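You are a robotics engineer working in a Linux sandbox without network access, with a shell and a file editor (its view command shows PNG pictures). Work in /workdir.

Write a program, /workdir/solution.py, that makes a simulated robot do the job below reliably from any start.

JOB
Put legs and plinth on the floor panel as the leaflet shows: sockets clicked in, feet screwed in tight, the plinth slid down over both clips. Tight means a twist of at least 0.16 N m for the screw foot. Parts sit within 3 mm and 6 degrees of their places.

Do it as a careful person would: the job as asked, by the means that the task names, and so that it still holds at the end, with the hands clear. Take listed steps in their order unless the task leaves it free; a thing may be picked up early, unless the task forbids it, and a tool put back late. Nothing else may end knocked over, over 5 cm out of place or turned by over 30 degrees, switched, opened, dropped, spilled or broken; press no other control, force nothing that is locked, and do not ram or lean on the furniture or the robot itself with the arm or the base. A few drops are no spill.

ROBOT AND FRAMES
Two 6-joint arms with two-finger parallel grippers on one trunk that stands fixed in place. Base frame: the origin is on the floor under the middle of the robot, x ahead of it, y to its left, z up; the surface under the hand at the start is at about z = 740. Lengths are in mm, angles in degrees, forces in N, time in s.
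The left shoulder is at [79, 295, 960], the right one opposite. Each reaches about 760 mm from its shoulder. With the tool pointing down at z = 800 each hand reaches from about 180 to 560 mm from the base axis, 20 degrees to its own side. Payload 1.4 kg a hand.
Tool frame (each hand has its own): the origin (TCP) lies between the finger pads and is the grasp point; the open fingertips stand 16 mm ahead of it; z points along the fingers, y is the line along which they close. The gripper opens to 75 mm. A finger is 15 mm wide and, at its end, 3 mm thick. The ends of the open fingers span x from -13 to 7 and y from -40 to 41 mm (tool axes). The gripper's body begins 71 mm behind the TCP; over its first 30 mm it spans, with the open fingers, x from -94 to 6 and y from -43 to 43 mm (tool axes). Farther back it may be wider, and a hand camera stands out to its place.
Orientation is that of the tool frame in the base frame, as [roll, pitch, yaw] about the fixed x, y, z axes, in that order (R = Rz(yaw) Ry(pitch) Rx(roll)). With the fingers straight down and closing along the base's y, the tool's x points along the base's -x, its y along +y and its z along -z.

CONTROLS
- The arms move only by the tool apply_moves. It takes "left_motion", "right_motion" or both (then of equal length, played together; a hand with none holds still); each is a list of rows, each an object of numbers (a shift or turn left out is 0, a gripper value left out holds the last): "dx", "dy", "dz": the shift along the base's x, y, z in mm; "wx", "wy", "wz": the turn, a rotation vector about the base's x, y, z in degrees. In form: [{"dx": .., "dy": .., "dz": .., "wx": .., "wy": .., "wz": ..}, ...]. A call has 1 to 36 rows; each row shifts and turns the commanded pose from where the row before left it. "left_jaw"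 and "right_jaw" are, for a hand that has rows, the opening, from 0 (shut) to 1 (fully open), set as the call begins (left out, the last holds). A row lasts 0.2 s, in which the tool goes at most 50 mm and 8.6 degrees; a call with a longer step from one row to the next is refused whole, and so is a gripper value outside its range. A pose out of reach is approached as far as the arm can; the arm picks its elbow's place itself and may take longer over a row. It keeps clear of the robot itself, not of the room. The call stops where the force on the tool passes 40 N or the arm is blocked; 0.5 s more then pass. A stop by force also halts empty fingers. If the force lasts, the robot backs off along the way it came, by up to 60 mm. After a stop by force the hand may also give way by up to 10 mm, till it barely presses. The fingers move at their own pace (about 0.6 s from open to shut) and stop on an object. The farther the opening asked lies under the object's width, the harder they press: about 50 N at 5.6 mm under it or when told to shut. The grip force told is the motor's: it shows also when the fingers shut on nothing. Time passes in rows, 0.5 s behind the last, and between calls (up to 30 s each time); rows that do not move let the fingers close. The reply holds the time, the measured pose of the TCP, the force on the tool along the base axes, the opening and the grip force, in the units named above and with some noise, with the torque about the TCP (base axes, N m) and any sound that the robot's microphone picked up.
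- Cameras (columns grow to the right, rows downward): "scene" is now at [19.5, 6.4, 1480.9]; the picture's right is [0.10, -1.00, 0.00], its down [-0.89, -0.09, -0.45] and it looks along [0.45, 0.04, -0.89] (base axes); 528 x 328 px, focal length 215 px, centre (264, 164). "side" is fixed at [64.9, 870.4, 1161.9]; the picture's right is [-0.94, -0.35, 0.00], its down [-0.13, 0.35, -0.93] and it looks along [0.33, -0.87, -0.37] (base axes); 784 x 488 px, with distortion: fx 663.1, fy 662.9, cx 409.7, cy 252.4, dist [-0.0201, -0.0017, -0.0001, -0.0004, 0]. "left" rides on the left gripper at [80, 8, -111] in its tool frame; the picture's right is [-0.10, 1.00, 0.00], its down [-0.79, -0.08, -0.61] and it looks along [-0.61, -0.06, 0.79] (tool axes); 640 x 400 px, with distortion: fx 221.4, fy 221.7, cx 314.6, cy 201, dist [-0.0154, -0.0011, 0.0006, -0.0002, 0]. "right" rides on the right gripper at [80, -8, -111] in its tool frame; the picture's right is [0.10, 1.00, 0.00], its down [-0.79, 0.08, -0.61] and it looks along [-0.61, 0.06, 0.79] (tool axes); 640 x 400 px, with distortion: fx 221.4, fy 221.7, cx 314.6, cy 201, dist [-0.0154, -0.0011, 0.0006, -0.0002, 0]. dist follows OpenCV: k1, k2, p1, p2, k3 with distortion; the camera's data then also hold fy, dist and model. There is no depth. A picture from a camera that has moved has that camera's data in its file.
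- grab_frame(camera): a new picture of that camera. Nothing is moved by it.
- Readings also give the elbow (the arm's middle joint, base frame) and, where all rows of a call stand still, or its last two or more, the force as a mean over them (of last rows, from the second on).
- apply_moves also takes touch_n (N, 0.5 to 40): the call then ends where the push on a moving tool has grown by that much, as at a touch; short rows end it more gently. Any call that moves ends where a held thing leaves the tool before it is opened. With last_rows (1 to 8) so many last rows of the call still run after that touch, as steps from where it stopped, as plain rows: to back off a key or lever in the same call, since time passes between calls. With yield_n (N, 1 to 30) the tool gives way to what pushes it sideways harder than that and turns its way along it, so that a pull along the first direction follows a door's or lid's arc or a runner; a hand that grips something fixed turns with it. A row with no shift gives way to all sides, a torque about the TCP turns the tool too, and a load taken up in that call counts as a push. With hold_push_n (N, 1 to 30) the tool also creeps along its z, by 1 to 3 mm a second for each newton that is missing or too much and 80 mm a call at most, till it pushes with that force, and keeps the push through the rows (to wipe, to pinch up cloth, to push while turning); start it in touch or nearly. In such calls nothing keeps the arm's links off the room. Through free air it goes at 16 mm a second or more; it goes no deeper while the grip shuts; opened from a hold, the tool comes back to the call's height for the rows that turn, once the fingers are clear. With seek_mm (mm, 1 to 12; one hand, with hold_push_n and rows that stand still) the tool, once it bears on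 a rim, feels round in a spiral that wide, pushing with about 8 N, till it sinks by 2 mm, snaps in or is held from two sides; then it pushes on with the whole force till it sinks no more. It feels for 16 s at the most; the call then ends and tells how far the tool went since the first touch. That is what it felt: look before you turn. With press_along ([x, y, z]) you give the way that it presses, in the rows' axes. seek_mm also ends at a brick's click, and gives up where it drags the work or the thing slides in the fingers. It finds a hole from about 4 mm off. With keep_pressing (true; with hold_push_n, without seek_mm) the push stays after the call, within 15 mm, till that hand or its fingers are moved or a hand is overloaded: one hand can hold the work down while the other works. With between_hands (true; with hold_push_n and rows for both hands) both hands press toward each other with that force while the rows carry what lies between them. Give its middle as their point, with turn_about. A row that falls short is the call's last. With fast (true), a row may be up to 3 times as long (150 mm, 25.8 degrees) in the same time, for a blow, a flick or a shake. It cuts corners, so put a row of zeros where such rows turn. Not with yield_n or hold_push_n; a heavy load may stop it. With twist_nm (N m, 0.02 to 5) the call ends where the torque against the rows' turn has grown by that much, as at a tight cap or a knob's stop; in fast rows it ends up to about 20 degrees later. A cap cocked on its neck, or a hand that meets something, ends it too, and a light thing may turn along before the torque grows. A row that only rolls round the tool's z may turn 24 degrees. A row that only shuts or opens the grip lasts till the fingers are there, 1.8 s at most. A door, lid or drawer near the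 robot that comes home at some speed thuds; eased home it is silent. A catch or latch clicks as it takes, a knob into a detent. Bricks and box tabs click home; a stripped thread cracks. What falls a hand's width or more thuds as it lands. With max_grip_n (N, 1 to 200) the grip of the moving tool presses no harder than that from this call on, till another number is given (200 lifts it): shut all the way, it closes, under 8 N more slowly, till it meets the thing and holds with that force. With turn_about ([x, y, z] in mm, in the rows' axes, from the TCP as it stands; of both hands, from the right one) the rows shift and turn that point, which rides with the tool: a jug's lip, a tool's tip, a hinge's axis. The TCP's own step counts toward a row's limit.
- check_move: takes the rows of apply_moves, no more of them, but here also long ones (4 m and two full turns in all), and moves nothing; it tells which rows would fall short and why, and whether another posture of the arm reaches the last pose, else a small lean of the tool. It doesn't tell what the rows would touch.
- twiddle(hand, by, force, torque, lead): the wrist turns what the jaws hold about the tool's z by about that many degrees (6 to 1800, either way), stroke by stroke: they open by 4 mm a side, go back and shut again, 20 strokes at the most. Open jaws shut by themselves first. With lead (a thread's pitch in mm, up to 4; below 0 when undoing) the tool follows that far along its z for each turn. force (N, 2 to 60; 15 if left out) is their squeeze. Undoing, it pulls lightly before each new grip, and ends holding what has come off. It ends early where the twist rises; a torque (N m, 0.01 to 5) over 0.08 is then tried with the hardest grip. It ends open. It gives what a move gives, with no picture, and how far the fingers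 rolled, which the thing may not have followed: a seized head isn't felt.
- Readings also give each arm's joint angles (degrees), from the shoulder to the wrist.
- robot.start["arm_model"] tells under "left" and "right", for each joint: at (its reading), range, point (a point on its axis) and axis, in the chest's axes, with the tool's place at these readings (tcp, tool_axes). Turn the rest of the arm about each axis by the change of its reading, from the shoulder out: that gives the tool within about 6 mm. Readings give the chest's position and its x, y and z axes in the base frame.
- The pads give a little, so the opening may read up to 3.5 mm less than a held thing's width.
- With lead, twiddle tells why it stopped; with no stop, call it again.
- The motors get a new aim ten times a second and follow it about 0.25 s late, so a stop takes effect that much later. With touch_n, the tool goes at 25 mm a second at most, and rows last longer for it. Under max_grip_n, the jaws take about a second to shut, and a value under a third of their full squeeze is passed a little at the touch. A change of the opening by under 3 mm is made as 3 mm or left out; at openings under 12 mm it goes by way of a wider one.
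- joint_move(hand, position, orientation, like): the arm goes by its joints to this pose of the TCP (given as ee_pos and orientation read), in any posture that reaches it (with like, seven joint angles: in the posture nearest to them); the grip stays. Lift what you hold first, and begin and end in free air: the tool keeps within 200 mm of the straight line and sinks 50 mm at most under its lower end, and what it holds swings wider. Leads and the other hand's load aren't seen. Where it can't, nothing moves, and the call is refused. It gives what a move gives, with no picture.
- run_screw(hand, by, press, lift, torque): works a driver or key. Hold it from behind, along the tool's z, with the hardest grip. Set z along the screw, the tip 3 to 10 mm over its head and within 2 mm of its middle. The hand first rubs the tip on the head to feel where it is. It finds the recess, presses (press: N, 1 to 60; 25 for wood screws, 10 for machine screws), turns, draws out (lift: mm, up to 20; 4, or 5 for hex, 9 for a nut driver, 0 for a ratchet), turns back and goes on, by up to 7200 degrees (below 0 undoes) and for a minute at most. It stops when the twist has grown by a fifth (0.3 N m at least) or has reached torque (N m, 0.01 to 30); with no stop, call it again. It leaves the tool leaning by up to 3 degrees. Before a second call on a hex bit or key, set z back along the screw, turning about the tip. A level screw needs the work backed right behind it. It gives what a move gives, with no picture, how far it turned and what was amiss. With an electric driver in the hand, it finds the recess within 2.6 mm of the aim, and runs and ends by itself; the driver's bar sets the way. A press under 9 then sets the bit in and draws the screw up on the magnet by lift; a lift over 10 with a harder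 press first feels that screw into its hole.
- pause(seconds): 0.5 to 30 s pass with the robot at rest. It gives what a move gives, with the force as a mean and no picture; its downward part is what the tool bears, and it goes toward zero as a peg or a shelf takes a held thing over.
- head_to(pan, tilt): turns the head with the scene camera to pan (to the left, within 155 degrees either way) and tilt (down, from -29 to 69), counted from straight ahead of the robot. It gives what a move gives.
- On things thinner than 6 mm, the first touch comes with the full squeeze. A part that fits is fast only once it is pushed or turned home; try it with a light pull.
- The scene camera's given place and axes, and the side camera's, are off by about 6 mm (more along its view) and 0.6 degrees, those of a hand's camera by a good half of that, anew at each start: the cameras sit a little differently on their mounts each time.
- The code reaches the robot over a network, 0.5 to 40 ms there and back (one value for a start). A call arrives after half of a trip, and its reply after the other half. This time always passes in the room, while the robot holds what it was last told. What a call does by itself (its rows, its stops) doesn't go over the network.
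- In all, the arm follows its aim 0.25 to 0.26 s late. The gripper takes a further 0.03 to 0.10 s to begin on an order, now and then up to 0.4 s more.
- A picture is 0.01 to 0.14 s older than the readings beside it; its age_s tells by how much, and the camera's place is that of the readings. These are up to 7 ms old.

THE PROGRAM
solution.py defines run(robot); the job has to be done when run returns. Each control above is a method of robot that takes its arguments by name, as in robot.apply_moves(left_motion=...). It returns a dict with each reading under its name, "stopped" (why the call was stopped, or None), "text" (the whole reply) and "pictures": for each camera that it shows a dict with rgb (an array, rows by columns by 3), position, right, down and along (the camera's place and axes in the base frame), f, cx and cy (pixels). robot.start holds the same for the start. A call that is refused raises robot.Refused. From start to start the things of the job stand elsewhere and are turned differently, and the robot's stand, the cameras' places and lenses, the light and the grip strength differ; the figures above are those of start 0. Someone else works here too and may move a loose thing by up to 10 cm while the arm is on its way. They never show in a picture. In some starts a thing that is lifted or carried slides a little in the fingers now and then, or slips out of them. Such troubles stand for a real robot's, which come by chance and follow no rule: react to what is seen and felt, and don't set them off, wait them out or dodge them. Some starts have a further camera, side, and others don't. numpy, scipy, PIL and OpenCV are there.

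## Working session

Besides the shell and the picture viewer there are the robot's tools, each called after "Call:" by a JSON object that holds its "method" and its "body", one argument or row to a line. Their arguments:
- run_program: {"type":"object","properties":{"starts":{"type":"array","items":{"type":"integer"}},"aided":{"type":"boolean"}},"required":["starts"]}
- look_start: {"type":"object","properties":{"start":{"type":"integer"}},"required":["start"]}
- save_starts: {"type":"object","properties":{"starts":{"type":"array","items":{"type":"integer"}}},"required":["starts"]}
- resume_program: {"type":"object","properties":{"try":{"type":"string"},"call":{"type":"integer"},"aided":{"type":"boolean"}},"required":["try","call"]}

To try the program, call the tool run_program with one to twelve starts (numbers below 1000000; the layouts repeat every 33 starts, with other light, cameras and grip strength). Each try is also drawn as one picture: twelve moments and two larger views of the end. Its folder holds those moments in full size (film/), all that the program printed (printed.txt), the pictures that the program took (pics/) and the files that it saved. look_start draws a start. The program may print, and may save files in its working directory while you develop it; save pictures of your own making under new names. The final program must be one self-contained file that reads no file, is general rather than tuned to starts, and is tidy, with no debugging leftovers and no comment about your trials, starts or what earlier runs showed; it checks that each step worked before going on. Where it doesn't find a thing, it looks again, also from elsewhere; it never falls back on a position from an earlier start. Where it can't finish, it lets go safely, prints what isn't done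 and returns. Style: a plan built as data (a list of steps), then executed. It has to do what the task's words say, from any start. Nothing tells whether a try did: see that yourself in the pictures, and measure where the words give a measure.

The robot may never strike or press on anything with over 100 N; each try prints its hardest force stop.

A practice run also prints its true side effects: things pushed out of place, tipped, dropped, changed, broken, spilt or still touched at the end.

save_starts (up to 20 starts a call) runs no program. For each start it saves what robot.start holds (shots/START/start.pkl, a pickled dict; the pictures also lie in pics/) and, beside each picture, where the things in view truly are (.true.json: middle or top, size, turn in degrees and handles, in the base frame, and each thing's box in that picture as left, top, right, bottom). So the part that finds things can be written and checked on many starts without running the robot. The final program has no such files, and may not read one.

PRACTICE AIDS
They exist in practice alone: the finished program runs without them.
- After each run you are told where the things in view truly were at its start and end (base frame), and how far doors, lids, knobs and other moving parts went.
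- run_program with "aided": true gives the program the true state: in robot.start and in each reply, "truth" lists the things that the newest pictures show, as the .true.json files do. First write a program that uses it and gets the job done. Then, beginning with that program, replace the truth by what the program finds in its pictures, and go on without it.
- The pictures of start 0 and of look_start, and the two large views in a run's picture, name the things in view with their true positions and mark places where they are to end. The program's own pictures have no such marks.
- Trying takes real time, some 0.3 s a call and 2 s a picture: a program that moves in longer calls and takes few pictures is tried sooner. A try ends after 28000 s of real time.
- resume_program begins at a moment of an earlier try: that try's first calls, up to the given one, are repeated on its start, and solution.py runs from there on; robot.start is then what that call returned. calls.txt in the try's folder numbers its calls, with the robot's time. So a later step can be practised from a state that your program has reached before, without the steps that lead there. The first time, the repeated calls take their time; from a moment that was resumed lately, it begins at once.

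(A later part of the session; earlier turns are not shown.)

```bash
cd /workdir && cat src/25_kinematics.py src/30_vision.py
```

```text
# ---------------------------------------------------------------- the arms' build

JOINT_LOW = np.array([-148, -88, 18, -88, 2, -118.0])
JOINT_HIGH = np.array([173, 118, 175, 88, 178, 118.0])
UPPER_ARM, FOREARM, WRIST_LINK = 264, (245, 60), 74
STIFFNESS = np.array([80, 80, 80, 10, 10, 10.0])  # N m per radian
WRIST_IN_TOOL = np.array([-44, 0, -166.25])
DOWN = pose(rotation=(0, 180, 0))

FINGER_TIP = np.r_[box((-4, 6), (0, 3), (16,)), box((-25, 6), (0, 8), (-10,))]
FINGER = np.r_[box((-4, 6), (0, 3), (16,)), box((-46, 6), (0, 19), (-35,)), box((-50, 6), (0, 26), (-50, -62))]
FINGER_BACK = np.r_[box((-46,), (0, 19), (-35,)), box((-94, -46), (0, 26), (-50, -66))]
PALM = box((-94, 8), (-45, 45), (-105, -68))
WRIST = box((-84, -4), (-40, 40), (-140, -105))
CAMERA_STALK = box((0, 97), (-24, 24), (-135, -94))


def pointing(yaw=0.0, pitch=0.0, roll=0.0):
    """Turn of a tool that points down, then leans sideways by roll and toward its yaw by pitch."""
    return yawed(yaw) @ pose(rotation=(0, -pitch, 0)) @ pose(rotation=(roll, 0, 0)) @ DOWN


def both_fingers(points, opening):
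    one = points + (0, opening / 2, 0)
    return [one, one * (1, -1, 1)]


@functools.cache
def hand_shape(opening):
    return Shape([*both_fingers(FINGER, opening), *both_fingers(FINGER_BACK, opening), PALM, WRIST], spacing=50)


def link_poses(side, joints):
    """For joint readings (n x 6): the tool's poses, and the places of shoulder, elbow and both wrist joints."""
    q = np.atleast_2d(joints)
    azimuth = np.radians(-side * q[:, 0])
    outward = np.c_[np.cos(azimuth), np.sin(azimuth), np.zeros(len(q))]

    def link(out, up, lean):
        cos, sin = np.cos(np.radians(lean))[:, None], np.sin(np.radians(lean))[:, None]
        return outward * (out * cos + up * sin) + UP * (up * cos - out * sin)

    lean = q[:, 1:4].sum(1) - 180
    shoulder = (60, 300 * side, 960) + 20 * outward
    elbow = shoulder + link(0, UPPER_ARM, q[:, 1])
    knuckle = elbow + link(*FOREARM, q[:, 1] + q[:, 2] - 90)
    wrist = knuckle + link(0, -WRIST_LINK, lean)
    angles = np.c_[-side * q[:, 0], lean, side * (q[:, 4] - 90)]
    axes = Rotation.from_euler("ZYX", angles, True) * Rotation.from_rotvec(np.outer(side * q[:, 5], UP), True)
    tool = np.tile(np.eye(4), (len(q), 1, 1))
    tool[:, :3, :3] = axes.as_matrix() @ DOWN[:3, :3]
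    tool[:, :3, 3] = wrist - tool[:, :3, :3] @ WRIST_IN_TOOL
    return tool, np.stack([shoulder, elbow, knuckle, wrist], 1)


def read_pose(side, joints):
    """The tool's pose as the robot reckons it from the joint readings."""
    tool = link_poses(side, joints)[0]
    return tool if np.ndim(joints) == 2 else tool[0]


def read_joints(side, tool):
    """The inverse of read_pose. Out of reach, the elbow's angle comes out under its limit."""
    x, y, z = np.moveaxis(tool[..., :3, 3] + tool[..., :3, :3] @ WRIST_IN_TOOL - (60, 300 * side, 960), -1, 0)
    azimuth = np.arctan2(y, x)
    axes = tool[..., :3, :3] @ DOWN[:3, :3]
    cos, sin = np.cos(azimuth)[..., None], np.sin(azimuth)[..., None]
    out, across = cos * axes[..., 0, :] + sin * axes[..., 1, :], cos * axes[..., 1, :] - sin * axes[..., 0, :]
    lean = np.arctan2(out[..., 2], axes[..., 2, 2])
    roll, spin = np.arcsin(np.clip(-across[..., 2], -1, 1)), np.arctan2(across[..., 0], across[..., 1])
    x, z = np.hypot(x, y) - 20 + WRIST_LINK * np.sin(lean), z + WRIST_LINK * np.cos(lean)
    span, forearm = np.hypot(x, z), np.hypot(*FOREARM)

    def corner(a, b, opposite):
        return np.arccos(np.clip((a ** 2 + b ** 2 - opposite ** 2) / (2 * a * b), -1, 1))

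    shoulder = np.pi / 2 - np.arctan2(z, x) - corner(span, UPPER_ARM, forearm)
    elbow = np.pi - corner(UPPER_ARM, forearm, span) + math.atan2(FOREARM[1], FOREARM[0])
    return np.degrees(np.stack([-side * azimuth, shoulder, elbow, lean + np.pi - shoulder - elbow,
                                np.pi / 2 + side * roll, side * spin], -1))


def joint_room(joints):
    """Degrees left to the nearest joint limit."""
    return np.minimum(joints - JOINT_LOW, JOINT_HIGH - joints).min(-1)


class Build:
    """One arm as it truly is. Its errors: joint zeros (6), the camera's place and turn (6),
    the base's lean and place (5), and how much more than usual four joints give under weight."""

    SPREAD = np.array([1, 1, 1, 3, 3, 3, 4, 4, 4, 0.5, 0.5, 0.5, 1, 1, 10, 10, 10, 0.03, 0.06, 0.2, 0.2])
    USUAL_GIVE = np.array([0.05, 0.12, 0.33, 0.25])

    def __init__(self, side, stated_mount, errors=np.zeros(len(SPREAD))):
        self.side, self.stated_mount, self.errors = side, stated_mount, errors
        self.mount = nudged(stated_mount, errors[6:12])
        foot = np.array([60, 300 * side, 900.0])
        self.stand = pose(foot + errors[14:17], (*errors[12:14], 0)) @ pose(-foot)

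    def with_errors(self, errors):
        return Build(self.side, self.stated_mount, errors)

    def offsets(self, joints):
        """What the joints' true angles have over their readings."""
        _, shoulder, elbow, pitch, roll, _ = np.radians(np.moveaxis(joints, -1, 0))
        lean = shoulder + elbow + pitch
        at_wrist = np.sin(lean) * (0.97 + 0.63 * np.sin(roll))
        at_elbow = at_wrist + 5.1 * np.sin(shoulder + elbow - 0.24)
        torques = np.stack([at_elbow + 8.5 * np.sin(shoulder), at_elbow, at_wrist,
                            -0.63 * np.cos(roll) * np.cos(lean)], -1)
        result = np.zeros_like(joints) + self.errors[:6]
        result[..., 1:5] += torques * (self.USUAL_GIVE + self.errors[17:]) + 0.12 * np.tanh(torques / 0.08)
        return result

    def tool(self, joints):
        return self.stand @ read_pose(self.side, joints + self.offsets(joints))

    def camera(self, joints):
        return self.tool(joints) @ self.mount

    def joints(self, tool):
        true = read_joints(self.side, inverse(self.stand) @ tool)
        return true - self.offsets(true - self.offsets(true - self.errors[:6]))

    def links(self, joints):
        tool, places = link_poses(self.side, joints + self.offsets(joints))
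        return self.stand @ tool, carry(self.stand, places)

    def strain(self, joints, point, force, torque=(0, 0, 0)):
        """By how much the joints' aims must lead for the tool to exert a force (at a point) and a torque."""
        tool = self.tool(joints)
        moment = np.cross(point - tool[:3, 3], force) / 1000 + torque
        steps = np.array([step_to(tool, moved) for moved in self.tool(joints + 0.1 * np.eye(6))]) / 0.1
        return np.degrees((np.degrees(steps[:, :3]) @ force / 1000 + steps[:, 3:] @ moment) / STIFFNESS)
# ---------------------------------------------------------------- vision


def sample(image, pixels):
    """Bilinear values of an image at an array of pixel places."""
    flat = pixels.reshape(-1, 2).astype(np.float32)
    count = len(flat)
    flat = np.resize(flat, (count // 1024 + 1, 1024, 2))
    values = cv2.remap(image, flat, None, cv2.INTER_LINEAR, borderMode=cv2.BORDER_REPLICATE)
    return values.reshape(-1, *image.shape[2:])[:count].reshape(*pixels.shape[:-1], *image.shape[2:])


class View:
    """One picture with its camera, and the things that stand in the way of its view."""

    def __init__(self, picture):
        self.image = cv2.GaussianBlur(picture["rgb"].astype(np.float32), (0, 0), 0.6)
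        self.focal = np.array([picture["f"], picture.get("fy", picture["f"])])
        self.centre = np.array([picture["cx"], picture["cy"]])
        self.radial = np.array(picture.get("dist", (0, 0)))[:2]
        self.skew = np.array(picture.get("dist", (0, 0, 0, 0)))[2:4]
        left, _, right = np.linalg.svd(np.array([picture[k] for k in ("right", "down", "along")]).T)
        self.stated = pose(picture["position"], left @ right)
        self.camera = self.stated
        self.covers = []

    def project(self, points):
        local = (points - self.camera[:3, 3]) @ self.camera[:3, :3]
        flat = np.clip(local[..., :2] / np.maximum(local[..., 2:], 1.0), -3, 3)
        square = (flat ** 2).sum(-1, keepdims=True)
        bent = flat * (1 + self.radial[0] * square + self.radial[1] * square ** 2)
        bent += 2 * flat * (flat @ self.skew[::-1])[..., None] + square * self.skew[::-1]
        return bent * self.focal + self.centre

    def inside(self, pixels, border=3):
        size = np.array(self.image.shape[1::-1])
        return ((pixels > border) & (pixels < size - 1 - border)).all(-1)

    def hidden(self, points, others=()):
        hidden = np.zeros(len(points), bool)
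        for shape, place in [*self.covers, *others]:
            back = inverse(place)
            hidden |= shape.hides(carry(back, points), carry(back, self.camera[:3, 3]), 1.0)
        return hidden

    def open_edges(self, shape, place, others=()):
        """Indices of the shape's edge points that this picture should show."""
        chosen = shape.edges_from(carry(inverse(place), self.camera[:3, 3]))
        points = carry(place, shape.points[chosen])
        shown = self.inside(self.project(points))
        return chosen[shown][~self.hidden(points[shown], others)]

    def match_edges(self, shape, place, chosen, reach):
        """For edge points: the offset to the picture's nearest edge (px), its strength (0 to 1),
        how the offset changes with a step of the pose, and the points' weights."""
        points = carry(place, shape.points[chosen])
        pixels = self.project(points)
        along = self.project(points + shape.tangents[chosen] @ place[:3, :3].T) - pixels
        weights = np.minimum(1, np.linalg.norm(along, axis=1) * shape.lengths[chosen] / 3)
        along = unit(along)
        across = along[:, ::-1] * (1, -1)
        offsets = np.arange(-reach - 1, reach + 1.1, 0.5)
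        grid = pixels[:, None] + offsets[:, None] * across[:, None]
        profile = sum(sample(self.image, grid + s * along[:, None]) for s in (-1.5, 0, 1.5)) / 3
        slope = np.linalg.norm(profile[:, 2:] - profile[:, :-2], axis=2)
        level = profile[:, 1:-1].mean(2)
        slope, left, right, offsets = slope[:, 1:-1], slope[:, :-2], slope[:, 2:], offsets[2:-2]
        strength = slope ** 2 / (slope ** 2 + (3 + 0.07 * level[:, 1:-1]) ** 2)
        strength *= (slope >= left) & (slope > right)
        best = (np.arange(len(points)), (strength * np.exp(-0.7 * (offsets / reach) ** 2)).argmax(1))
        bend = np.maximum(2 * slope[best] - left[best] - right[best], 1e-3)
        found = offsets[best[1]] + np.clip(0.25 * (right[best] - left[best]) / bend, -0.25, 0.25)
        push = np.stack([((self.project(points + axis) - pixels) * across).sum(1) for axis in np.eye(3)], 1)
        jacobian = np.c_[push, np.radians(np.cross(points - place[:3, 3], push))]
        return found, strength[best], jacobian, weights


@dataclass
class Fit:
    place: np.ndarray
    support: float
    information: np.ndarray
    seen: float


def doubt(slack, frame=np.eye(4), lever=(0, 0, 0)):
    """Covariance of a pose that is off by so many mm and degrees (two numbers or six) in a frame's axes.

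    lever: from the point that it turns about to its origin."""
    axes = np.kron(np.eye(2), frame[:3, :3])
    axes[:3, 3:] = np.radians(np.cross(frame[:3, :3].T, lever)).T
    return axes * np.repeat(slack, 6 // len(slack)) ** 2.0 @ axes.T


def fit_edges(shape, start, views, slack=(10, 10), reaches=(6, 5, 4, 3, 2, 2), others=(), anchor=None, edges=None):
    """Move a shape till its edges lie on those in the pictures.

    slack: how far it is likely to lie from anchor or start (see doubt), or a covariance."""
    anchor = start if anchor is None else anchor
    prior = np.linalg.inv(slack if np.ndim(slack) == 2 else doubt(slack))
    place = start
    for index, reach in enumerate(reaches):
        if index % 3 == 0:
            shown = edges or [view.open_edges(shape, place, others) for view in views]
        matches = [view.match_edges(shape, place, some, reach) for view, some in zip(views, shown) if len(some)]
        if not matches:
            return Fit(start, 0.0, np.zeros((6, 6)), 0.0)
        found, strength, jacobian, weights = (np.concatenate(m) for m in zip(*matches))
        step, pull = np.zeros(6), prior @ step_to(place, anchor)
        for scale in (0.5, 0.3, 0.2):
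            miss = (found - jacobian @ step) / (scale * reach)
            trust = weights * strength / (1 + miss ** 2) ** 1.5
            information = jacobian.T * trust @ jacobian
            step = np.linalg.solve(information + prior, jacobian.T @ (trust * found) + pull)
        place = nudged(place, step)
    support = weights @ (strength * np.exp(-((found - jacobian @ step) / 0.8) ** 2)) / weights.sum()
    return Fit(place, support, information, weights.sum())


def locate(shape, guess, views, covariance, others=(), tries=30):
    """The best of many fits that start from all about a guess."""
    weight = np.linalg.inv(covariance)

    def merit(fit):
        step = step_to(guess, fit.place)
        return fit.support - 0.004 * step @ weight @ step

    edges = [view.open_edges(shape, guess, others) for view in views]
    steps = np.random.default_rng(0).multivariate_normal(np.zeros(6), covariance, tries)
    fits = [fit_edges(shape, start, views, covariance, (5, 4, 3, 2), anchor=guess, edges=edges)
            for start in [guess, *nudged(guess, steps)]]
    fits = sorted(fits, key=merit)[-3:]
    return max((fit_edges(shape, f.place, views, covariance, (3, 2, 2, 2), others, guess) for f in fits), key=merit)


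def scatter_search(score, start, covariance, count=400, rounds=4, keep=5):
    """Poses about start that score best, by ever narrower random draws about the best so far."""
    random = np.random.default_rng(0)
    steps = np.zeros((1, 6))
    for level in range(rounds):
        draws = random.multivariate_normal(np.zeros(6), covariance * 0.25 ** level, count)
        steps = np.r_[steps, steps[np.arange(count) % len(steps)] + draws]
        steps = steps[np.argsort(-score(nudged(start, steps)))[:max(keep, count // 12 // 2 ** level)]]
    return nudged(start, steps[:keep])
```

```bash
cd /workdir && cat src/40_arm.py src/45_room.py src/50_calibration.py
```

```text
# ---------------------------------------------------------------- moving an arm

FULL_OPENING = 75.0
ROW_KEYS = ("dx", "dy", "dz", "wx", "wy", "wz")


class Setback(Exception):
    """Something didn't go as planned; another look and another go may mend it."""


class Stopped(Setback):
    """The robot ended a move early."""


def rows_needed(a, b, mm, degrees):
    step = step_to(a, b)
    return max(1, math.ceil(np.linalg.norm(step[:3]) / mm), math.ceil(np.linalg.norm(step[3:]) / degrees))


def between(a, b, count):
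    """Poses on the straight way from a (left out) to b."""
    return nudged(a, np.outer(np.arange(1, count + 1) / count, step_to(a, b)))


def eased(start, path):
    """The path with a gentle start and end, and a moment at rest."""
    path = np.r_[[start], path]
    count = len(path) - 1
    times = [0.3, *np.arange(0.9, count - 0.9), count - 0.55, count - 0.15, count, count]
    return np.array([np.interp(times, range(count + 1), column) for column in path.T]).T


class Arm:
    """One arm. joints is where it has got to, aim where it was last told to go."""

    def __init__(self, robot, name, side):
        self.robot, self.name, self.side, self.sounds = robot, name, side, []
        self.note(robot.start)
        stated_camera = View(robot.start["pictures"][name]).stated
        self.build = Build(side, inverse(read_pose(side, self.joints)) @ stated_camera)
        self.aim = self.joints
        self.white = None  # the panel's colour in its camera

    def note(self, reply):
        def value(key):
            return np.array(reply[f"{self.name}_{key}"], float)

        axes = Rotation.from_euler("xyz", value("orientation"), True).as_matrix()
        self.joints = read_joints(self.side, pose(value("ee_pos"), axes))
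        self.opening, self.force, self.torque = float(value("opening")), value("force"), value("torque")
        self.sounds += [reply["heard"]] if reply.get("heard") else []
        self.reply = reply

    @property
    def tool(self):
        return self.build.tool(self.joints)

    @property
    def aimed(self):
        return self.build.tool(self.aim)

    def play(self, path, opening=None, **options):
        """Send the aim through a list of joint readings, one to a row."""
        if joint_room(np.array(path)).min() < -12:
            raise Setback(f"the {self.name} arm can't reach that far")
        if opening is not None:
            options[f"{self.name}_jaw"] = float(np.clip(opening / FULL_OPENING, 0, 1))
        for first in range(0, len(path), 36):
            piece = np.clip(path[first:first + 36], JOINT_LOW - 0.5, JOINT_HIGH + 0.5)
            poses = read_pose(self.side, np.r_[[self.aim], piece])
            rows = []
            for a, b in zip(poses, poses[1:]):
                count = rows_needed(a, b, 48, 8.3)
                rows += [dict(zip(ROW_KEYS, (step_to(a, b) / count).round(4).tolist()))] * count
            for start in range(0, len(rows), 36):
                self.note(self.robot.apply_moves(**{f"{self.name}_motion": rows[start:start + 36]}, **options))
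                if self.reply["stopped"] or "out of reach" in self.reply["text"]:
                    self.aim = self.joints
                    raise Stopped(f"the {self.name} arm was stopped: {self.reply['stopped'] or 'out of reach'}")
            self.aim = piece[-1]

    def straight(self, goal, mm=25, degrees=6):
        """The path on which the aim goes straight to a tool pose."""
        return self.build.joints(between(self.aimed, goal, rows_needed(self.aimed, goal, mm, degrees)))

    def line(self, goal, mm=25, degrees=6, **options):
        self.play(eased(self.aim, self.straight(goal, mm, degrees)), **options)

    def settle(self, goal, tolerance=1.0, tries=3):
        """In free air, take out what sag and friction have left between the tool and its goal."""
        for _ in range(tries):
            if np.linalg.norm(step_to(self.tool, goal) * (1, 1, 0.5, 1, 1, 1)) < tolerance:
                break
            self.play([self.aim + self.build.joints(goal) - self.joints])

    def relax(self):
        """Take all push off the tool."""
        self.play(np.linspace(self.aim, self.joints, 2 + int(np.abs(self.aim - self.joints).max() / 2.5))[1:])
        self.play([self.joints])

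    def set_fingers(self, opening, **options):
        self.play([self.aim], opening, **options)

    def look(self):
        view = View(self.robot.grab_frame(camera=self.name)["pictures"][self.name])
        view.joints = read_joints(self.side, view.stated @ inverse(self.build.stated_mount))
        view.arm, view.opening = self, self.opening
        self.joints = view.joints
        return self.place_camera(view)

    def place_camera(self, view):
        view.camera = self.build.camera(view.joints)
        view.tool = self.build.tool(view.joints)
        view.covers = [(hand_shape(round(view.opening)), view.tool)]
        return view
# ---------------------------------------------------------------- keeping clear

FAR = 40.0
BASE_PLATE = Shape([box((-200, 160), (-445, 445), (600, 882))], spacing=500)
LEAFLET = Shape([np.r_[box((0, 400), (-330, 330), (700,)), box((135, 400), (-330, 330), (1030,))]], spacing=500)
TRAY_CLUTTER_Z = 766.0


@functools.cache
def hand_points(opening):
    """Points on the fingertips, and on the rest of the hand."""
    tips = np.concatenate(both_fingers(surface_points(FINGER_TIP, 7), opening))
    finger = np.r_[surface_points(FINGER, 14), surface_points(FINGER_BACK, 16)]
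    rest = [*both_fingers(finger[finger[:, 2] < -12], opening),
            surface_points(PALM, 26), surface_points(CAMERA_STALK, 22)]
    return tips, np.concatenate(rest)


def gaps(points, obstacles):
    """For each cloud of points (n x m x 3), how near it comes to the obstacles."""
    flat = points.reshape(-1, 3)
    least = np.full(len(flat), FAR * 2)
    for shape, place in obstacles:
        corners = carry(place, shape.corners)
        near = np.arange(len(flat))
        for axis in (2, 0, 1):
            values = flat[near, axis]
            near = near[(values > corners[:, axis].min() - FAR * 2) & (values < corners[:, axis].max() + FAR * 2)]
        if len(near):
            least[near] = np.minimum(least[near], shape.distance(carry(inverse(place), flat[near])))
    return least.reshape(points.shape[:-1]).min(-1)


def clearance(arm, joints, opening, obstacles):
    """How far the fingertips, and how far hand and forearm, keep from table and obstacles."""
    tools, places = arm.build.links(joints)
    _, elbow, knuckle, wrist = places.swapaxes(0, 1)
    tips, rest = (carry(tools, points) for points in hand_points(round(opening)))
    links = np.stack([wrist, wrist + 45 * tools[:, :3, 2], knuckle, (2 * knuckle + elbow) / 3], 1)
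    tip_gap = np.minimum(gaps(tips, obstacles), tips[..., 2].min(1) - TABLE_Z)
    rest_gap = np.minimum(gaps(rest, obstacles), rest[..., 2].min(1) - TRAY_CLUTTER_Z + 8)
    link_gap = np.minimum(gaps(links, obstacles), links[..., 2].min(1) - TRAY_CLUTTER_Z) - 42
    return np.minimum(tip_gap, FAR), np.minimum(np.minimum(rest_gap, link_gap), FAR - 5)


def lifted(arm, joints, level):
    """Joints that bring the tool up to a level: straight up while it reaches, then by the shoulder."""
    tool = arm.build.tool(joints)
    rise = max(0.0, level - tool[2, 3])
    for share in (1, 0.75, 0.5, 0.25, 0):
        result = arm.build.joints(raised(tool, rise * share))
        if joint_room(result) > 2:
            break
    lever = np.hypot(tool[0, 3] - 80, tool[1, 3] - 300 * arm.side)
    return result - np.degrees(rise * (1 - share) / lever) * np.eye(6)[1]


def joint_path(arm, stops, mm=36, degrees=7):
    """Rows from one set of joint readings to the next, in none of which the tool goes farther than that."""
    path = []
    for a, b in zip(stops, stops[1:]):
        poses = arm.build.tool(np.linspace(a, b, 7))
        steps = np.array([step_to(p, q) for p, q in zip(poses, poses[1:])])
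        count = 6 * (np.linalg.norm(steps.reshape(-1, 2, 3), axis=2) / (mm, degrees)).max()
        path += list(np.linspace(a, b, math.ceil(count) + 1)[1:])
    return np.array(path or [stops[-1]])


def route(arm, goal, obstacles, opening, load=None, margin=18):
    """A path of joint readings to the goal, as low as it can go clear of everything."""
    options = []
    for level in (0, 830, 860, 890, 920, 950, 980, 1020):
        stops = [arm.aim, lifted(arm, arm.aim, level), lifted(arm, goal, level), goal]
        path = np.r_[[arm.aim], joint_path(arm, stops, 14, 4)]
        room = np.minimum(*clearance(arm, path, opening, obstacles))
        if load is not None:
            points = carry(arm.build.tool(path), load)
            room = np.minimum(room, np.minimum(gaps(points, obstacles), points[..., 2].min(1) - TRAY_CLUTTER_Z))
        places = arm.build.tool(path)[:, :3, 3]
        aside = np.linalg.norm(places[:, None, :2] - places[[0, -1], :2], axis=2)
        wanted = np.minimum(margin, (room[[0, -1]] - 2 + 0.3 * aside).min(1))
        options.append(((room - wanted).min(), level, stops))
        if options[-1][0] >= 0:
            break
    return eased(arm.aim, joint_path(arm, max(options)[2]))


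def travel(arm, goal, obstacles, opening=FULL_OPENING):
    """Take an empty hand to the goal's joint readings."""
    arm.play(route(arm, goal, obstacles, max(opening, arm.opening)), opening)
    if np.abs(arm.aim - arm.joints).max() > 1.2:  # after a stop, the robot aims elsewhere than was noted
        arm.aim = arm.joints
        arm.play(joint_path(arm, [arm.aim, goal], 8, 2))


def body_of(arm):
    """An arm as obstacles to the other."""
    tools, places = arm.build.links(arm.joints)
    cube = box(*[(-36, 36)] * 3)
    limbs = [np.r_[cube + a, cube + b] for a, b in itertools.pairwise([*places[0, 1:], carry(tools[0], (-44, 0, -120))])]
    return [(hand_shape(round(arm.opening)), tools[0]), (Shape([CAMERA_STALK], spacing=500), tools[0]),
            (Shape(limbs, spacing=500), pose())]


def viewpoints(arm, marks, obstacles, count, facing=UP, pool=0.25, seed=0):
    """Postures from which the hand's camera sees marks on a face well. Of the best share, the most unlike."""
    x, y, _ = marks.mean(0)
    low, high = (max(235, x - 300), y - 300, 890, -80, -20, -35), (max(300, x + 40), y + 300, 1000, 80, 45, 35)
    draws = np.random.default_rng(seed).uniform(low, high, (4000, 6))
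    joints = arm.build.joints(np.array([shifted(pointing(*d[3:]), d[:3]) for d in draws if d[1] * arm.side > -100]))
    joints = joints[joint_room(joints) > 6]
    joints = joints[np.minimum(*clearance(arm, joints, FULL_OPENING, obstacles)) >= 30]
    merits = []
    for tool in arm.build.tool(joints):
        camera = tool @ arm.build.mount
        local = carry(inverse(camera), marks)
        shown = (np.abs(local[:, :2]) < local[:, 2:] * (1.25, 0.8)).all(1)
        shown &= ~hand_shape(75).hides(carry(inverse(tool), marks), arm.build.mount[:3, 3], 3)
        merits.append(shown @ ((camera[:3, 3] - marks) @ facing / np.linalg.norm(local, axis=1) ** 1.3))
    joints = joints[np.argsort(merits)[::-1][:max(10, int(len(joints) * pool))]]
    chosen = list(joints[:1])
    while 0 < len(chosen) < count:
        chosen.append(joints[np.linalg.norm(joints[:, None] - chosen, axis=2).min(1).argmax()])
    ordered = [arm.aim]
    while chosen:
        ordered.append(chosen.pop(int(np.linalg.norm(chosen - ordered[-1], axis=1).argmin())))
    return ordered[1:]
# ---------------------------------------------------------------- the panel as a yardstick

BORDER = np.concatenate([carry(yawed(a), np.c_[np.full(9, 149.5), np.linspace(-135, 135, 9), np.zeros(9)])
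                         for a in range(0, 360, 90)])
OUTWARD = np.repeat([yawed(a)[:3, 0] for a in range(0, 360, 90)], 9, axis=0)
PANEL_MARKS = np.r_[HOLES, BORDER[::2]]


def brightness(view, points):
    """Logarithm of the blue value, in which the white panel stands out most from wood."""
    pixels = view.project(points)
    return np.where(view.inside(pixels), np.log(sample(view.image, pixels)[..., 2] + 5), np.nan)


def outline_score(view, places):
    """For many panel poses: how much paler the picture is just inside the outline than outside."""
    outside = brightness(view, carry(places, BORDER + 20 * OUTWARD))
    score = 0
    for inset in (4, 14):
        contrast = brightness(view, carry(places, BORDER - inset * OUTWARD)) - outside
        score = score + np.nan_to_num(np.clip(contrast, -0.1, 0.2)).mean(-1) / 0.4
    return score


def hole_score(view, places):
    """For one or many panel poses: how dark the picture is where they have the holes."""
    around = brightness(view, carry(places, (HOLES[:, None] + ring(11, 0, 6)).reshape(-1, 3)))
    around = np.sort(around.reshape(*around.shape[:-1], len(HOLES), 6))[..., 1]
    return np.nan_to_num(np.clip(around - brightness(view, carry(places, HOLES)), 0, 0.4)).mean(-1) / 0.4


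def find_panel(view):
    """The panel's pose in the head camera's picture, but for quarter turns."""
    spots = box(range(260, 700, 10), range(-260, 270, 10), (PANEL_Z,))
    places = np.concatenate([shifted(np.tile(yawed(yaw), (len(spots), 1, 1)), spots) for yaw in range(-45, 45, 5)])
    scores = outline_score(view, places)
    fits = [fit_edges(PANEL, places[k], [view], (10, 10, 0.1, 0.1, 0.1, 5), (3, 3, 2)) for k in np.argsort(-scores)[:5]]
    best = max(fits, key=lambda fit: fit.support)
    return best.place if scores.max() > 0.45 and best.support > 0.25 else None


def see_panel(panel, views, others):
    """The panel's pose as pictures have it, if it lies about where it was; else None."""
    for spread, tries in ((1, 12), (3, 40)):
        fit = locate(PANEL, panel, views, doubt((3 * spread, 3 * spread, 2, 0.4, 0.4, spread)), others, tries)
        if fit.support > 0.55:
            break
    return fit.place if fit.support > 0.42 and fit.seen > 40 else None


def seek_panel(panel, views, others):
    """The panel's pose after it has been moved by a hand's width or two."""
    steps = box(range(-130, 131, 10), range(-130, 131, 10), range(-36, 37, 4))
    places = nudged(panel, np.insert(steps, [2, 2, 2], 0, axis=1))
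    return see_panel(places[sum(outline_score(view, places) for view in views).argmax()], views, others)


class Calibration:
    """Finds both arms' errors, and the panel's place, from hand pictures of the panel."""

    def __init__(self, arms, panel):
        self.arms, self.first_panel, self.sightings = arms, panel, []
        self.spread = np.r_[Build.SPREAD, Build.SPREAD, 8, 8, 2]
        self.values = np.zeros(len(self.spread))
        self.covariance = np.diag(self.spread ** 2)
        self.random = np.random.default_rng(0)

    def unpack(self, values):
        x, y, yaw = values[-3:]
        builds = {arm: arm.build.with_errors(errors) for arm, errors in zip(self.arms, np.split(values[:-3], 2))}
        return builds, nudged(self.first_panel, np.array([x, y, 0, 0, 0, yaw]))

    @property
    def panel(self):
        return self.unpack(self.values)[1]

    def sight(self, view):
        """Fit the panel in a hand picture, from wherever the errors not yet known may have put it."""
        draws = map(self.unpack, self.random.multivariate_normal(self.values, self.covariance, 60))
        steps = [step_to(self.panel, view.camera @ inverse(builds[view.arm].camera(view.joints)) @ panel)
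                 for builds, panel in draws]
        covariance = 2 * np.cov(np.transpose(steps)) + np.diag([3, 3, 3, 0.5, 0.5, 0.5]) ** 2
        options = []
        for quarter in map(yawed, range(0, 360, 360 if self.sightings else 90)):
            starts = scatter_search(lambda places: outline_score(view, places) + hole_score(view, places),
                                    self.panel @ quarter, covariance, 800)
            for start in starts[::2]:
                fit = fit_edges(PANEL, start, [view], (20, 6), (6, 4, 3, 2, 2, 2))
                options.append((fit.support + hole_score(view, fit.place), len(options), fit, quarter))
        merit, _, fit, quarter = max(options)
        if fit.support < 0.5 or fit.seen < 80 or merit < (0.9 if self.sightings else 1.3):
            return None
        self.first_panel = self.first_panel @ quarter
        return fit

    def add(self, view):
        fit = self.sight(view)
        if fit:
            spread = np.linalg.inv(fit.information + 1e-3 * np.eye(6)) + np.diag([0.3] * 3 + [0.08] * 3) ** 2
            self.sightings.append((view, view.camera, fit.place, np.linalg.cholesky(np.linalg.inv(spread)).T))
            self.solve()
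        return fit

    def misfit(self, values):
        builds, panel = self.unpack(values)
        misses = [weight @ step_to(place, camera @ inverse(builds[view.arm].camera(view.joints)) @ panel)
                  for view, camera, place, weight in self.sightings]
        return np.concatenate([*misses, values / self.spread])

    def solve(self):
        result = least_squares(self.misfit, self.values, loss="cauchy", f_scale=3, x_scale=self.spread, max_nfev=8)
        self.values, self.covariance = result.x, np.linalg.inv(result.jac.T @ result.jac)
        for arm, build in self.unpack(self.values)[0].items():
            arm.build = build
```

```bash
cd /workdir && cat src/55_finding.py src/60_grasps.py
```

```text
# ---------------------------------------------------------------- finding loose parts


def soft(value, width):
    return np.clip(0.5 + value / width, 0, 1)


def panel_white(views, panel):
    points = carry(panel, box(range(-120, 121, 20), range(-120, 121, 20), (0,)))
    values = [sample(v.image, v.project(points))[v.inside(v.project(points)) & ~v.hidden(points)] for v in views]
    return np.median(np.concatenate(values), axis=0)


def colour_maps(view):
    """How much each pixel has each kind's colour (0 to 1), and where the hand isn't in the way."""
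    if not hasattr(view, "maps"):
        red, green, blue = np.moveaxis(np.log((view.image + 8) / (view.arm.white + 8)), 2, 0)
        blueness = cv2.GaussianBlur(blue - red, (0, 0), 1.0)
        neutral = soft(blueness + 0.17 - 0.06 * np.minimum(green + 0.8, 0), 0.12) * soft(0.3 - blueness, 0.15)
        free = np.ones(green.shape, np.float32)
        shape, tool = view.covers[0]
        for solid in shape.solids:
            cv2.fillConvexPoly(free, cv2.convexHull(view.project(carry(tool, solid)).round().astype(np.int32)), 0)
        view.maps = {
            "dark": neutral * soft(-0.85 - green, 0.3),
            "grey": neutral * soft(-0.25 - green, 0.15) * (0.5 + 0.5 * soft(green + 1.2, 0.3)),
            "blue": soft(blueness - 0.1, 0.12) * soft(-0.4 - green, 0.2),
            "orange": soft(red - green - 0.45, 0.15) * soft(-blueness - 0.7, 0.25),
            "free": cv2.erode(free, np.ones((7, 7), np.uint8), borderValue=0),
        }
    return view.maps


def colour_at(view, colour, points):
    """The colour's value at points, and the weight that each value deserves."""
    maps, pixels = colour_maps(view), view.project(points)
    return sample(maps[colour].astype(np.float32), pixels), sample(maps["free"], pixels) * view.inside(pixels)


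def colour_peaks(colour, views, panel):
    """Spots over the table that have the colour from all sides, the strongest first."""
    axes = np.arange(170, panel[0, 3] + 300, 7), np.arange(-640, 660, 7), np.arange(TABLE_Z + 7, 850, 14)
    points = np.stack(np.meshgrid(*axes, indexing="ij"), -1)
    total, weight = np.zeros(points.shape[:3]), np.full(points.shape[:3], 0.15)
    for view in views:
        value, free = colour_at(view, colour, points)
        free *= (300 / np.linalg.norm(points - view.camera[:3, 3], axis=-1)) ** 2
        total, weight = total + value * free, weight + free
    filled = ndimage.gaussian_filter((total / weight) ** 3, (1.3, 1.3, 0.5))
    column = filled.max(2)
    peaks = np.argwhere((column == ndimage.maximum_filter(column, 7)) & (column > 0.1))
    peaks = sorted(map(tuple, peaks), key=lambda peak: -column[peak])
    return [points[peak][filled[peak].argmax()] for peak in peaks]


def best_views(views, point, count):
    """The nearest views that show a point."""
    around = point + box((-20, 20), (-20, 20), (0,))
    merits = [colour_at(v, "free", around)[1].mean() / np.linalg.norm(v.camera[:3, 3] - point) for v in views]
    return [views[k] for k in np.argsort(merits)[::-1][:count] if merits[k] > 0]


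def contour_score(kind, places, views, band):
    """For many poses: how well the kind's colour lies just inside the outline and not outside."""
    shape = kind.shape
    points, first, second = (a[::3] for a in (shape.points, shape.first, shape.second))
    total, weight = np.zeros(len(places)), np.full(len(places), 3.0)
    for view in views:
        eyes = carry(inverse(places), [view.camera[:3, 3]])[:, 0]
        facing = [eyes @ normals.T > (points * normals).sum(1) for normals in (first, second)]
        which, edge = np.nonzero(facing[0] ^ facing[1])
        outward = unit(np.cross(points[edge] - eyes[which], shape.tangents[::3][edge]))
        outward *= band * np.sign((outward * (first + second)[edge]).sum(1))[:, None]
        pairs = carry(places[which], np.stack([points[edge] - 0.7 * outward, points[edge] + outward], 1))
        values, free = colour_at(view, kind.colour, pairs)
        free = free.min(1) * shape.lengths[::3][edge]
        total += np.bincount(which, free * (values[:, 0] - 0.6 * values[:, 1]), len(places))
        weight += np.bincount(which, 0.8 * free + 0.2 * shape.lengths[::3][edge], len(places))
    return total / weight


def lowest(kind, places):
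    return carry(places, kind.shape.corners)[..., 2].min(-1)


def resting_poses(kind, spot, count):
    """Random poses in which a part of the kind could rest about a spot."""
    random = np.random.default_rng(0)
    shares, least, greatest = np.array(kind.rests, float).T
    rest = random.choice(len(shares), count, p=shares / shares.sum())
    spin = random.choice((0, 180), count) if kind is PLINTHS else random.uniform(0, 360, count)
    angles = np.c_[random.uniform(0, 360, count), random.uniform(least[rest], greatest[rest]), spin]
    places = np.tile(np.eye(4), (count, 1, 1))
    places[:, :3, :3] = Rotation.from_euler("ZXZ", angles, True).as_matrix()
    reach = np.ptp(kind.shape.corners, axis=0) / 5
    places[:, :3, 3] = spot - places[:, :3, :3] @ kind.middle
    places[:, :3, 3] += (places[:, :3, :3] @ random.normal(0, reach, (count, 3))[..., None])[..., 0]
    places[:, 2, 3] += random.choice((TABLE_Z, TRAY_Z, TRAY_Z, PANEL_Z), count) - lowest(kind, places)
    return places


def look_alikes(kind, place):
    """Poses of a part that fill about the same room as this one."""
    turns = {TUBES: [(0, 0, 0), (180, 0, 0)], PLINTHS: [(0, 0, 0), (180, 0, 0), (0, 180, 0), (0, 0, 180)],
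             SOCKETS: [(0, 0, 0), (0, 0, 90)]}.get(kind, [(0, 0, 0)])
    centre = pose((0, BOARD / 2, 50) if kind is PLINTHS else kind.middle)
    return [place @ centre @ pose(rotation=t) @ inverse(centre) for t in turns]


def fit_near(kind, spot, views, others=()):
    """The best fit of a part of the kind about a spot, and how well its colour agrees."""
    views = best_views(views, spot, 5)
    size = np.ptp(kind.shape.corners, axis=0).max()
    random = np.random.default_rng(0)
    places = resting_poses(kind, spot, 1200)
    for level, keep in enumerate((40, 20, 10, 6)):
        scores = contour_score(kind, places, views[:4], size / 12 * 0.75 ** level + 1)
        scores -= np.clip(np.abs(lowest(kind, places) - TRAY_Z) - 11, 0, None) / 40
        places = places[np.argsort(-scores)[:keep]]
        if scores.max() < 0.2:
            return Fit(places[0], 0.0, np.zeros((6, 6)), 0.0), 0.0
        if keep > 6:
            steps = random.normal(0, np.repeat([size / 16 + 1, 700 / size], 3) * 0.55 ** level, (400, 6))
            centred = places[np.arange(400) % keep] @ pose(kind.middle)
            places = np.r_[places, nudged(centred, steps) @ pose(-kind.middle)]
    starts = [start for place in places[[0, 2, 5]] for start in look_alikes(kind, place)]
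    fits = [fit_edges(kind.shape, start, views[:3], (8, 12), (4, 3, 3, 2), others) for start in starts]
    fit = fit_edges(kind.shape, max(fits, key=lambda f: f.support).place, views, (8, 12), (3, 2, 2), others)
    return fit, contour_score(kind, fit.place[None], views, 2.5)[0]


def overlap(kind, place, obstacles):
    """The share of a part's edges that would lie inside other things."""
    points = carry(place, kind.shape.points[::4])
    return np.mean(gaps(points[:, None], obstacles) < 0.5)


def find_parts(wanted, views, panel, known):
    """Fits of loose parts, at most so many of each kind as wanted says, apart from the known things."""
    found = []
    for colour in {kind.colour for kind in wanted}:
        kinds = [kind for kind in wanted if kind.colour == colour]
        spots = [s for s in colour_peaks(colour, views, panel) if gaps(s[None, None], known)[0] > 3]
        for spot in spots[:3 * sum(wanted[kind] for kind in kinds) + 2]:
            sure = [(kind.shape, fit.place) for merit, kind, fit in found if merit > 1.05]
            if gaps(spot[None, None], sure)[0] > 3:
                for kind in kinds:
                    fit, agreement = fit_near(kind, spot, views, known)
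                    found.append((fit.support + agreement, kind, fit))
    chosen = []
    for merit, kind, fit in sorted(found, key=lambda entry: -entry[0]):
        taken = [*known, *((k.shape, f.place) for k, f, _ in chosen)]
        if merit > 0.7 and sum(k is kind for k, _, _ in chosen) < wanted[kind] and overlap(kind, fit.place, taken) < 0.1:
            chosen.append((kind, fit, merit))
    return chosen
# ---------------------------------------------------------------- choosing grasps

PICK_LIFT = 35
REGRASP_COST = 6.0


@dataclass(eq=False)
class Grasps:
    """Tool poses in a part's frame, the part's width between the fingers, and what speaks against each."""

    tools: np.ndarray
    widths: np.ndarray
    costs: np.ndarray


@dataclass
class Site:
    """A pose of a part, how far it has to be free to rise from there, and whether it is to be pressed there."""

    place: np.ndarray
    lift: float = PICK_LIFT
    pressed: bool = False


def opening_for(width):
    return min(FULL_OPENING, width + 20)


def grasps_at(point, width, ahead, yaws, pitches, cost=0.0, corner=0):
    """Grasps that have a point that far ahead of the TCP; leaning, they rise by the fingertip's corner."""
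    return [(pose(point + UP * corner * abs(math.sin(math.radians(pitch)))) @ pointing(yaw, pitch) @ pose((0, 0, -ahead)),
             width, cost + min(abs(pitch - 5), 75) / 30) for yaw in yaws for pitch in pitches]


@functools.cache
def grasps_on(kind):
    leans, all_round = range(-30, 71, 5), range(0, 360, 15)
    if kind is SOCKETS:
        entries = grasps_at(UP * (PLATE + 3), 38, 16, range(30, 360, 60), leans, corner=6)
        entries += grasps_at(UP * 18, 38, 10, range(30, 360, 60), range(-90, 121, 10), cost=3)
    elif kind is TUBES:
        entries = grasps_at(UP * 66, 33, 6, all_round, range(-170, 181, 10))
        entries += grasps_at(UP * 36, 33, 6, all_round, range(-165, 181, 15), cost=1)
    elif kind is CLIPS:
        entries = grasps_at(UP * 3, 42, 16, range(0, 360, 10), leans, corner=5)
    elif kind is FEET:
        entries = grasps_at(UP * (FOOT_HEIGHT - DISC), 54, 16, all_round, leans, corner=5)
        entries += grasps_at(UP * (FOOT_HEIGHT - DISC / 2), 54, 8, all_round, range(-165, 181, 15), cost=3)
    else:
        entries = [entry for x in range(-60, 61, 20) for entry in
                   grasps_at(np.array([x, BOARD / 2, 80]), BOARD, 0, (0, 180), range(-40, 61, 5), cost=abs(x) / 12)]
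        entries += [entry for x in (-105, 105) for yaw, sign in ((90, 1), (270, -1)) for entry in
                    grasps_at(np.array([x, -4.5, 36]), 29, 16, (yaw,), sign * np.arange(40, 91, 5), cost=4)]
    tools, widths, costs = map(np.array, zip(*entries))
    free = np.ones(len(tools), bool)
    for width in np.unique(widths):
        for opening in (width + 7, opening_for(width)):
            tips, rest = (gaps(carry(tools, points), [(kind.shape, pose())]) for points in hand_points(round(opening)))
            free &= (widths != width) | ((tips > 0) & (rest > 2))
    return Grasps(tools[free], widths[free], costs[free])


def hover_of(tools, lift):
    return raised(tools, lift) @ pose((0, 0, -30))


def approach_joints(arm, tools, lift):
    return [arm.build.joints(t) for t in (tools, raised(tools, lift), hover_of(tools, lift))]


def lag_under(arm, joints, point, force):
    """How far the tool trails its aim as it presses down on a point."""
    aim = joints + arm.build.strain(joints, point, -UP * force)
    return np.linalg.norm(arm.build.tool(aim)[:3, 3] - arm.build.tool(joints)[:3, 3]) + 4 * max(0, -joint_room(aim))


def reach_costs(arm, tools, site):
    """How awkward it is for the arm to come down to each of these tool poses (inf: it can't)."""
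    costs = np.full(len(tools), np.inf)
    distance = np.hypot(tools[:, 0, 3] - 60, tools[:, 1, 3] - 300 * arm.side)
    some = (tools[:, 2, 2] < 0.1) & (np.abs(tools[:, 2, 1]) < 0.8) & (distance < 780)
    stages = approach_joints(arm, tools[some], site.lift)
    joints, room = stages[0], np.min([joint_room(joints) for joints in stages], axis=0)
    awkward = ((joints[:, 4] - 90) / 60) ** 2 + (joints[:, 5] / 110) ** 2 + 12 / np.maximum(room, 1)
    awkward += np.maximum(50 - joints[:, 2], 0) / 15 + np.maximum(distance[some] - 430, 0) / 60
    for k in np.flatnonzero((room > 4) & site.pressed):
        awkward[k] += (lag_under(arm, joints[k], site.place[:3, 3], 30) / 90) ** 3
    costs[some] = np.where(room > 4, awkward, np.inf)
    return costs


def crowding(arm, tools, widths, lift, obstacles):
    """What the nearness of other things adds to the cost of each tool pose (inf: the hand would touch)."""
    costs = np.zeros(len(tools))
    for width in np.unique(widths):
        some = widths == width
        tips, rest = np.min([clearance(arm, joints, opening_for(width), obstacles)
                             for joints in approach_joints(arm, tools[some], lift)], axis=0)
        costs[some] = np.where((tips > 0.5) & (rest > 4), 6 / np.maximum(tips + 2, 1) + 25 / np.maximum(rest, 1), np.inf)
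    return costs


@dataclass
class Move:
    """The first hop of a part's way: who takes it how, and where to. last: that is where it is to end."""

    cost: float
    arm: Arm
    grasp: np.ndarray
    width: float
    goal: np.ndarray
    last: bool


def cheapest_chain(costs, own, ends):
    """Hops (site, grasp, site) from site 0 to one of the sites 1 to ends, by a table of site and grasp costs."""
    reached, chains = np.r_[0, np.full(len(costs) - 1, np.inf)], [[]] * len(costs)
    best = np.inf, []
    for hop in range(3):
        leaving = reached[:, None] + costs
        origins = leaving.argmin(0)
        arriving = leaving.min(0) + own + REGRASP_COST * (hop > 0) + costs
        chains = [chains[origins[grasp]] + [(origins[grasp], grasp, site)] for site, grasp in enumerate(arriving.argmin(1))]
        reached = arriving.min(1)
        end = 1 + reached[1:ends + 1].argmin()
        if reached[end] < best[0]:
            best = reached[end], chains[end]
        reached[:ends + 1] = np.inf
    return best


def best_move(arms, grasps, sites, ends, obstacles, holder=None):
    """The sites are: where the part is, then so many ends, then where it may be set down between.

    holder: the arm that has the part in the last of the grasps already."""
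    size, hope = len(grasps.costs), 1.5  # hope: the crowding that is assumed till it has been worked out
    own = np.tile(grasps.costs, 2)
    costs = hope + np.array([np.concatenate([reach_costs(arm, site.place @ grasps.tools, site) for arm in arms])
                             for site in sites], np.float32)
    known = ~np.isfinite(costs)
    if holder:
        costs[0], known[0] = np.inf, True
        costs[0, (arms.index(holder) + 1) * size - 1] = 0
    for _ in range(400):
        total, chain = cheapest_chain(costs, own, ends)
        if not chain:
            return None
        if all(known[a, grasp] and known[b, grasp] for a, grasp, b in chain):
            _, grasp, site = chain[0]
            return Move(total, arms[grasp // size], grasps.tools[grasp % size], grasps.widths[grasp % size],
                        sites[site].place, site <= ends)
        for a, grasp, b in chain:
            first = grasp // size * size
            for site in (a, b):
                ranks = np.where(known[site], np.inf, costs[a] + costs[b] + own)[first:first + size]
                some = np.argsort(ranks)[:min(np.isfinite(ranks).sum(), 150 if site == 0 else 30)]
                costs[site, first + some] += crowding(arms[grasp // size], sites[site].place @ grasps.tools[some],
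                                                      grasps.widths[some], sites[site].lift, obstacles) - hope
                known[site, first + some] = True
    return None
```

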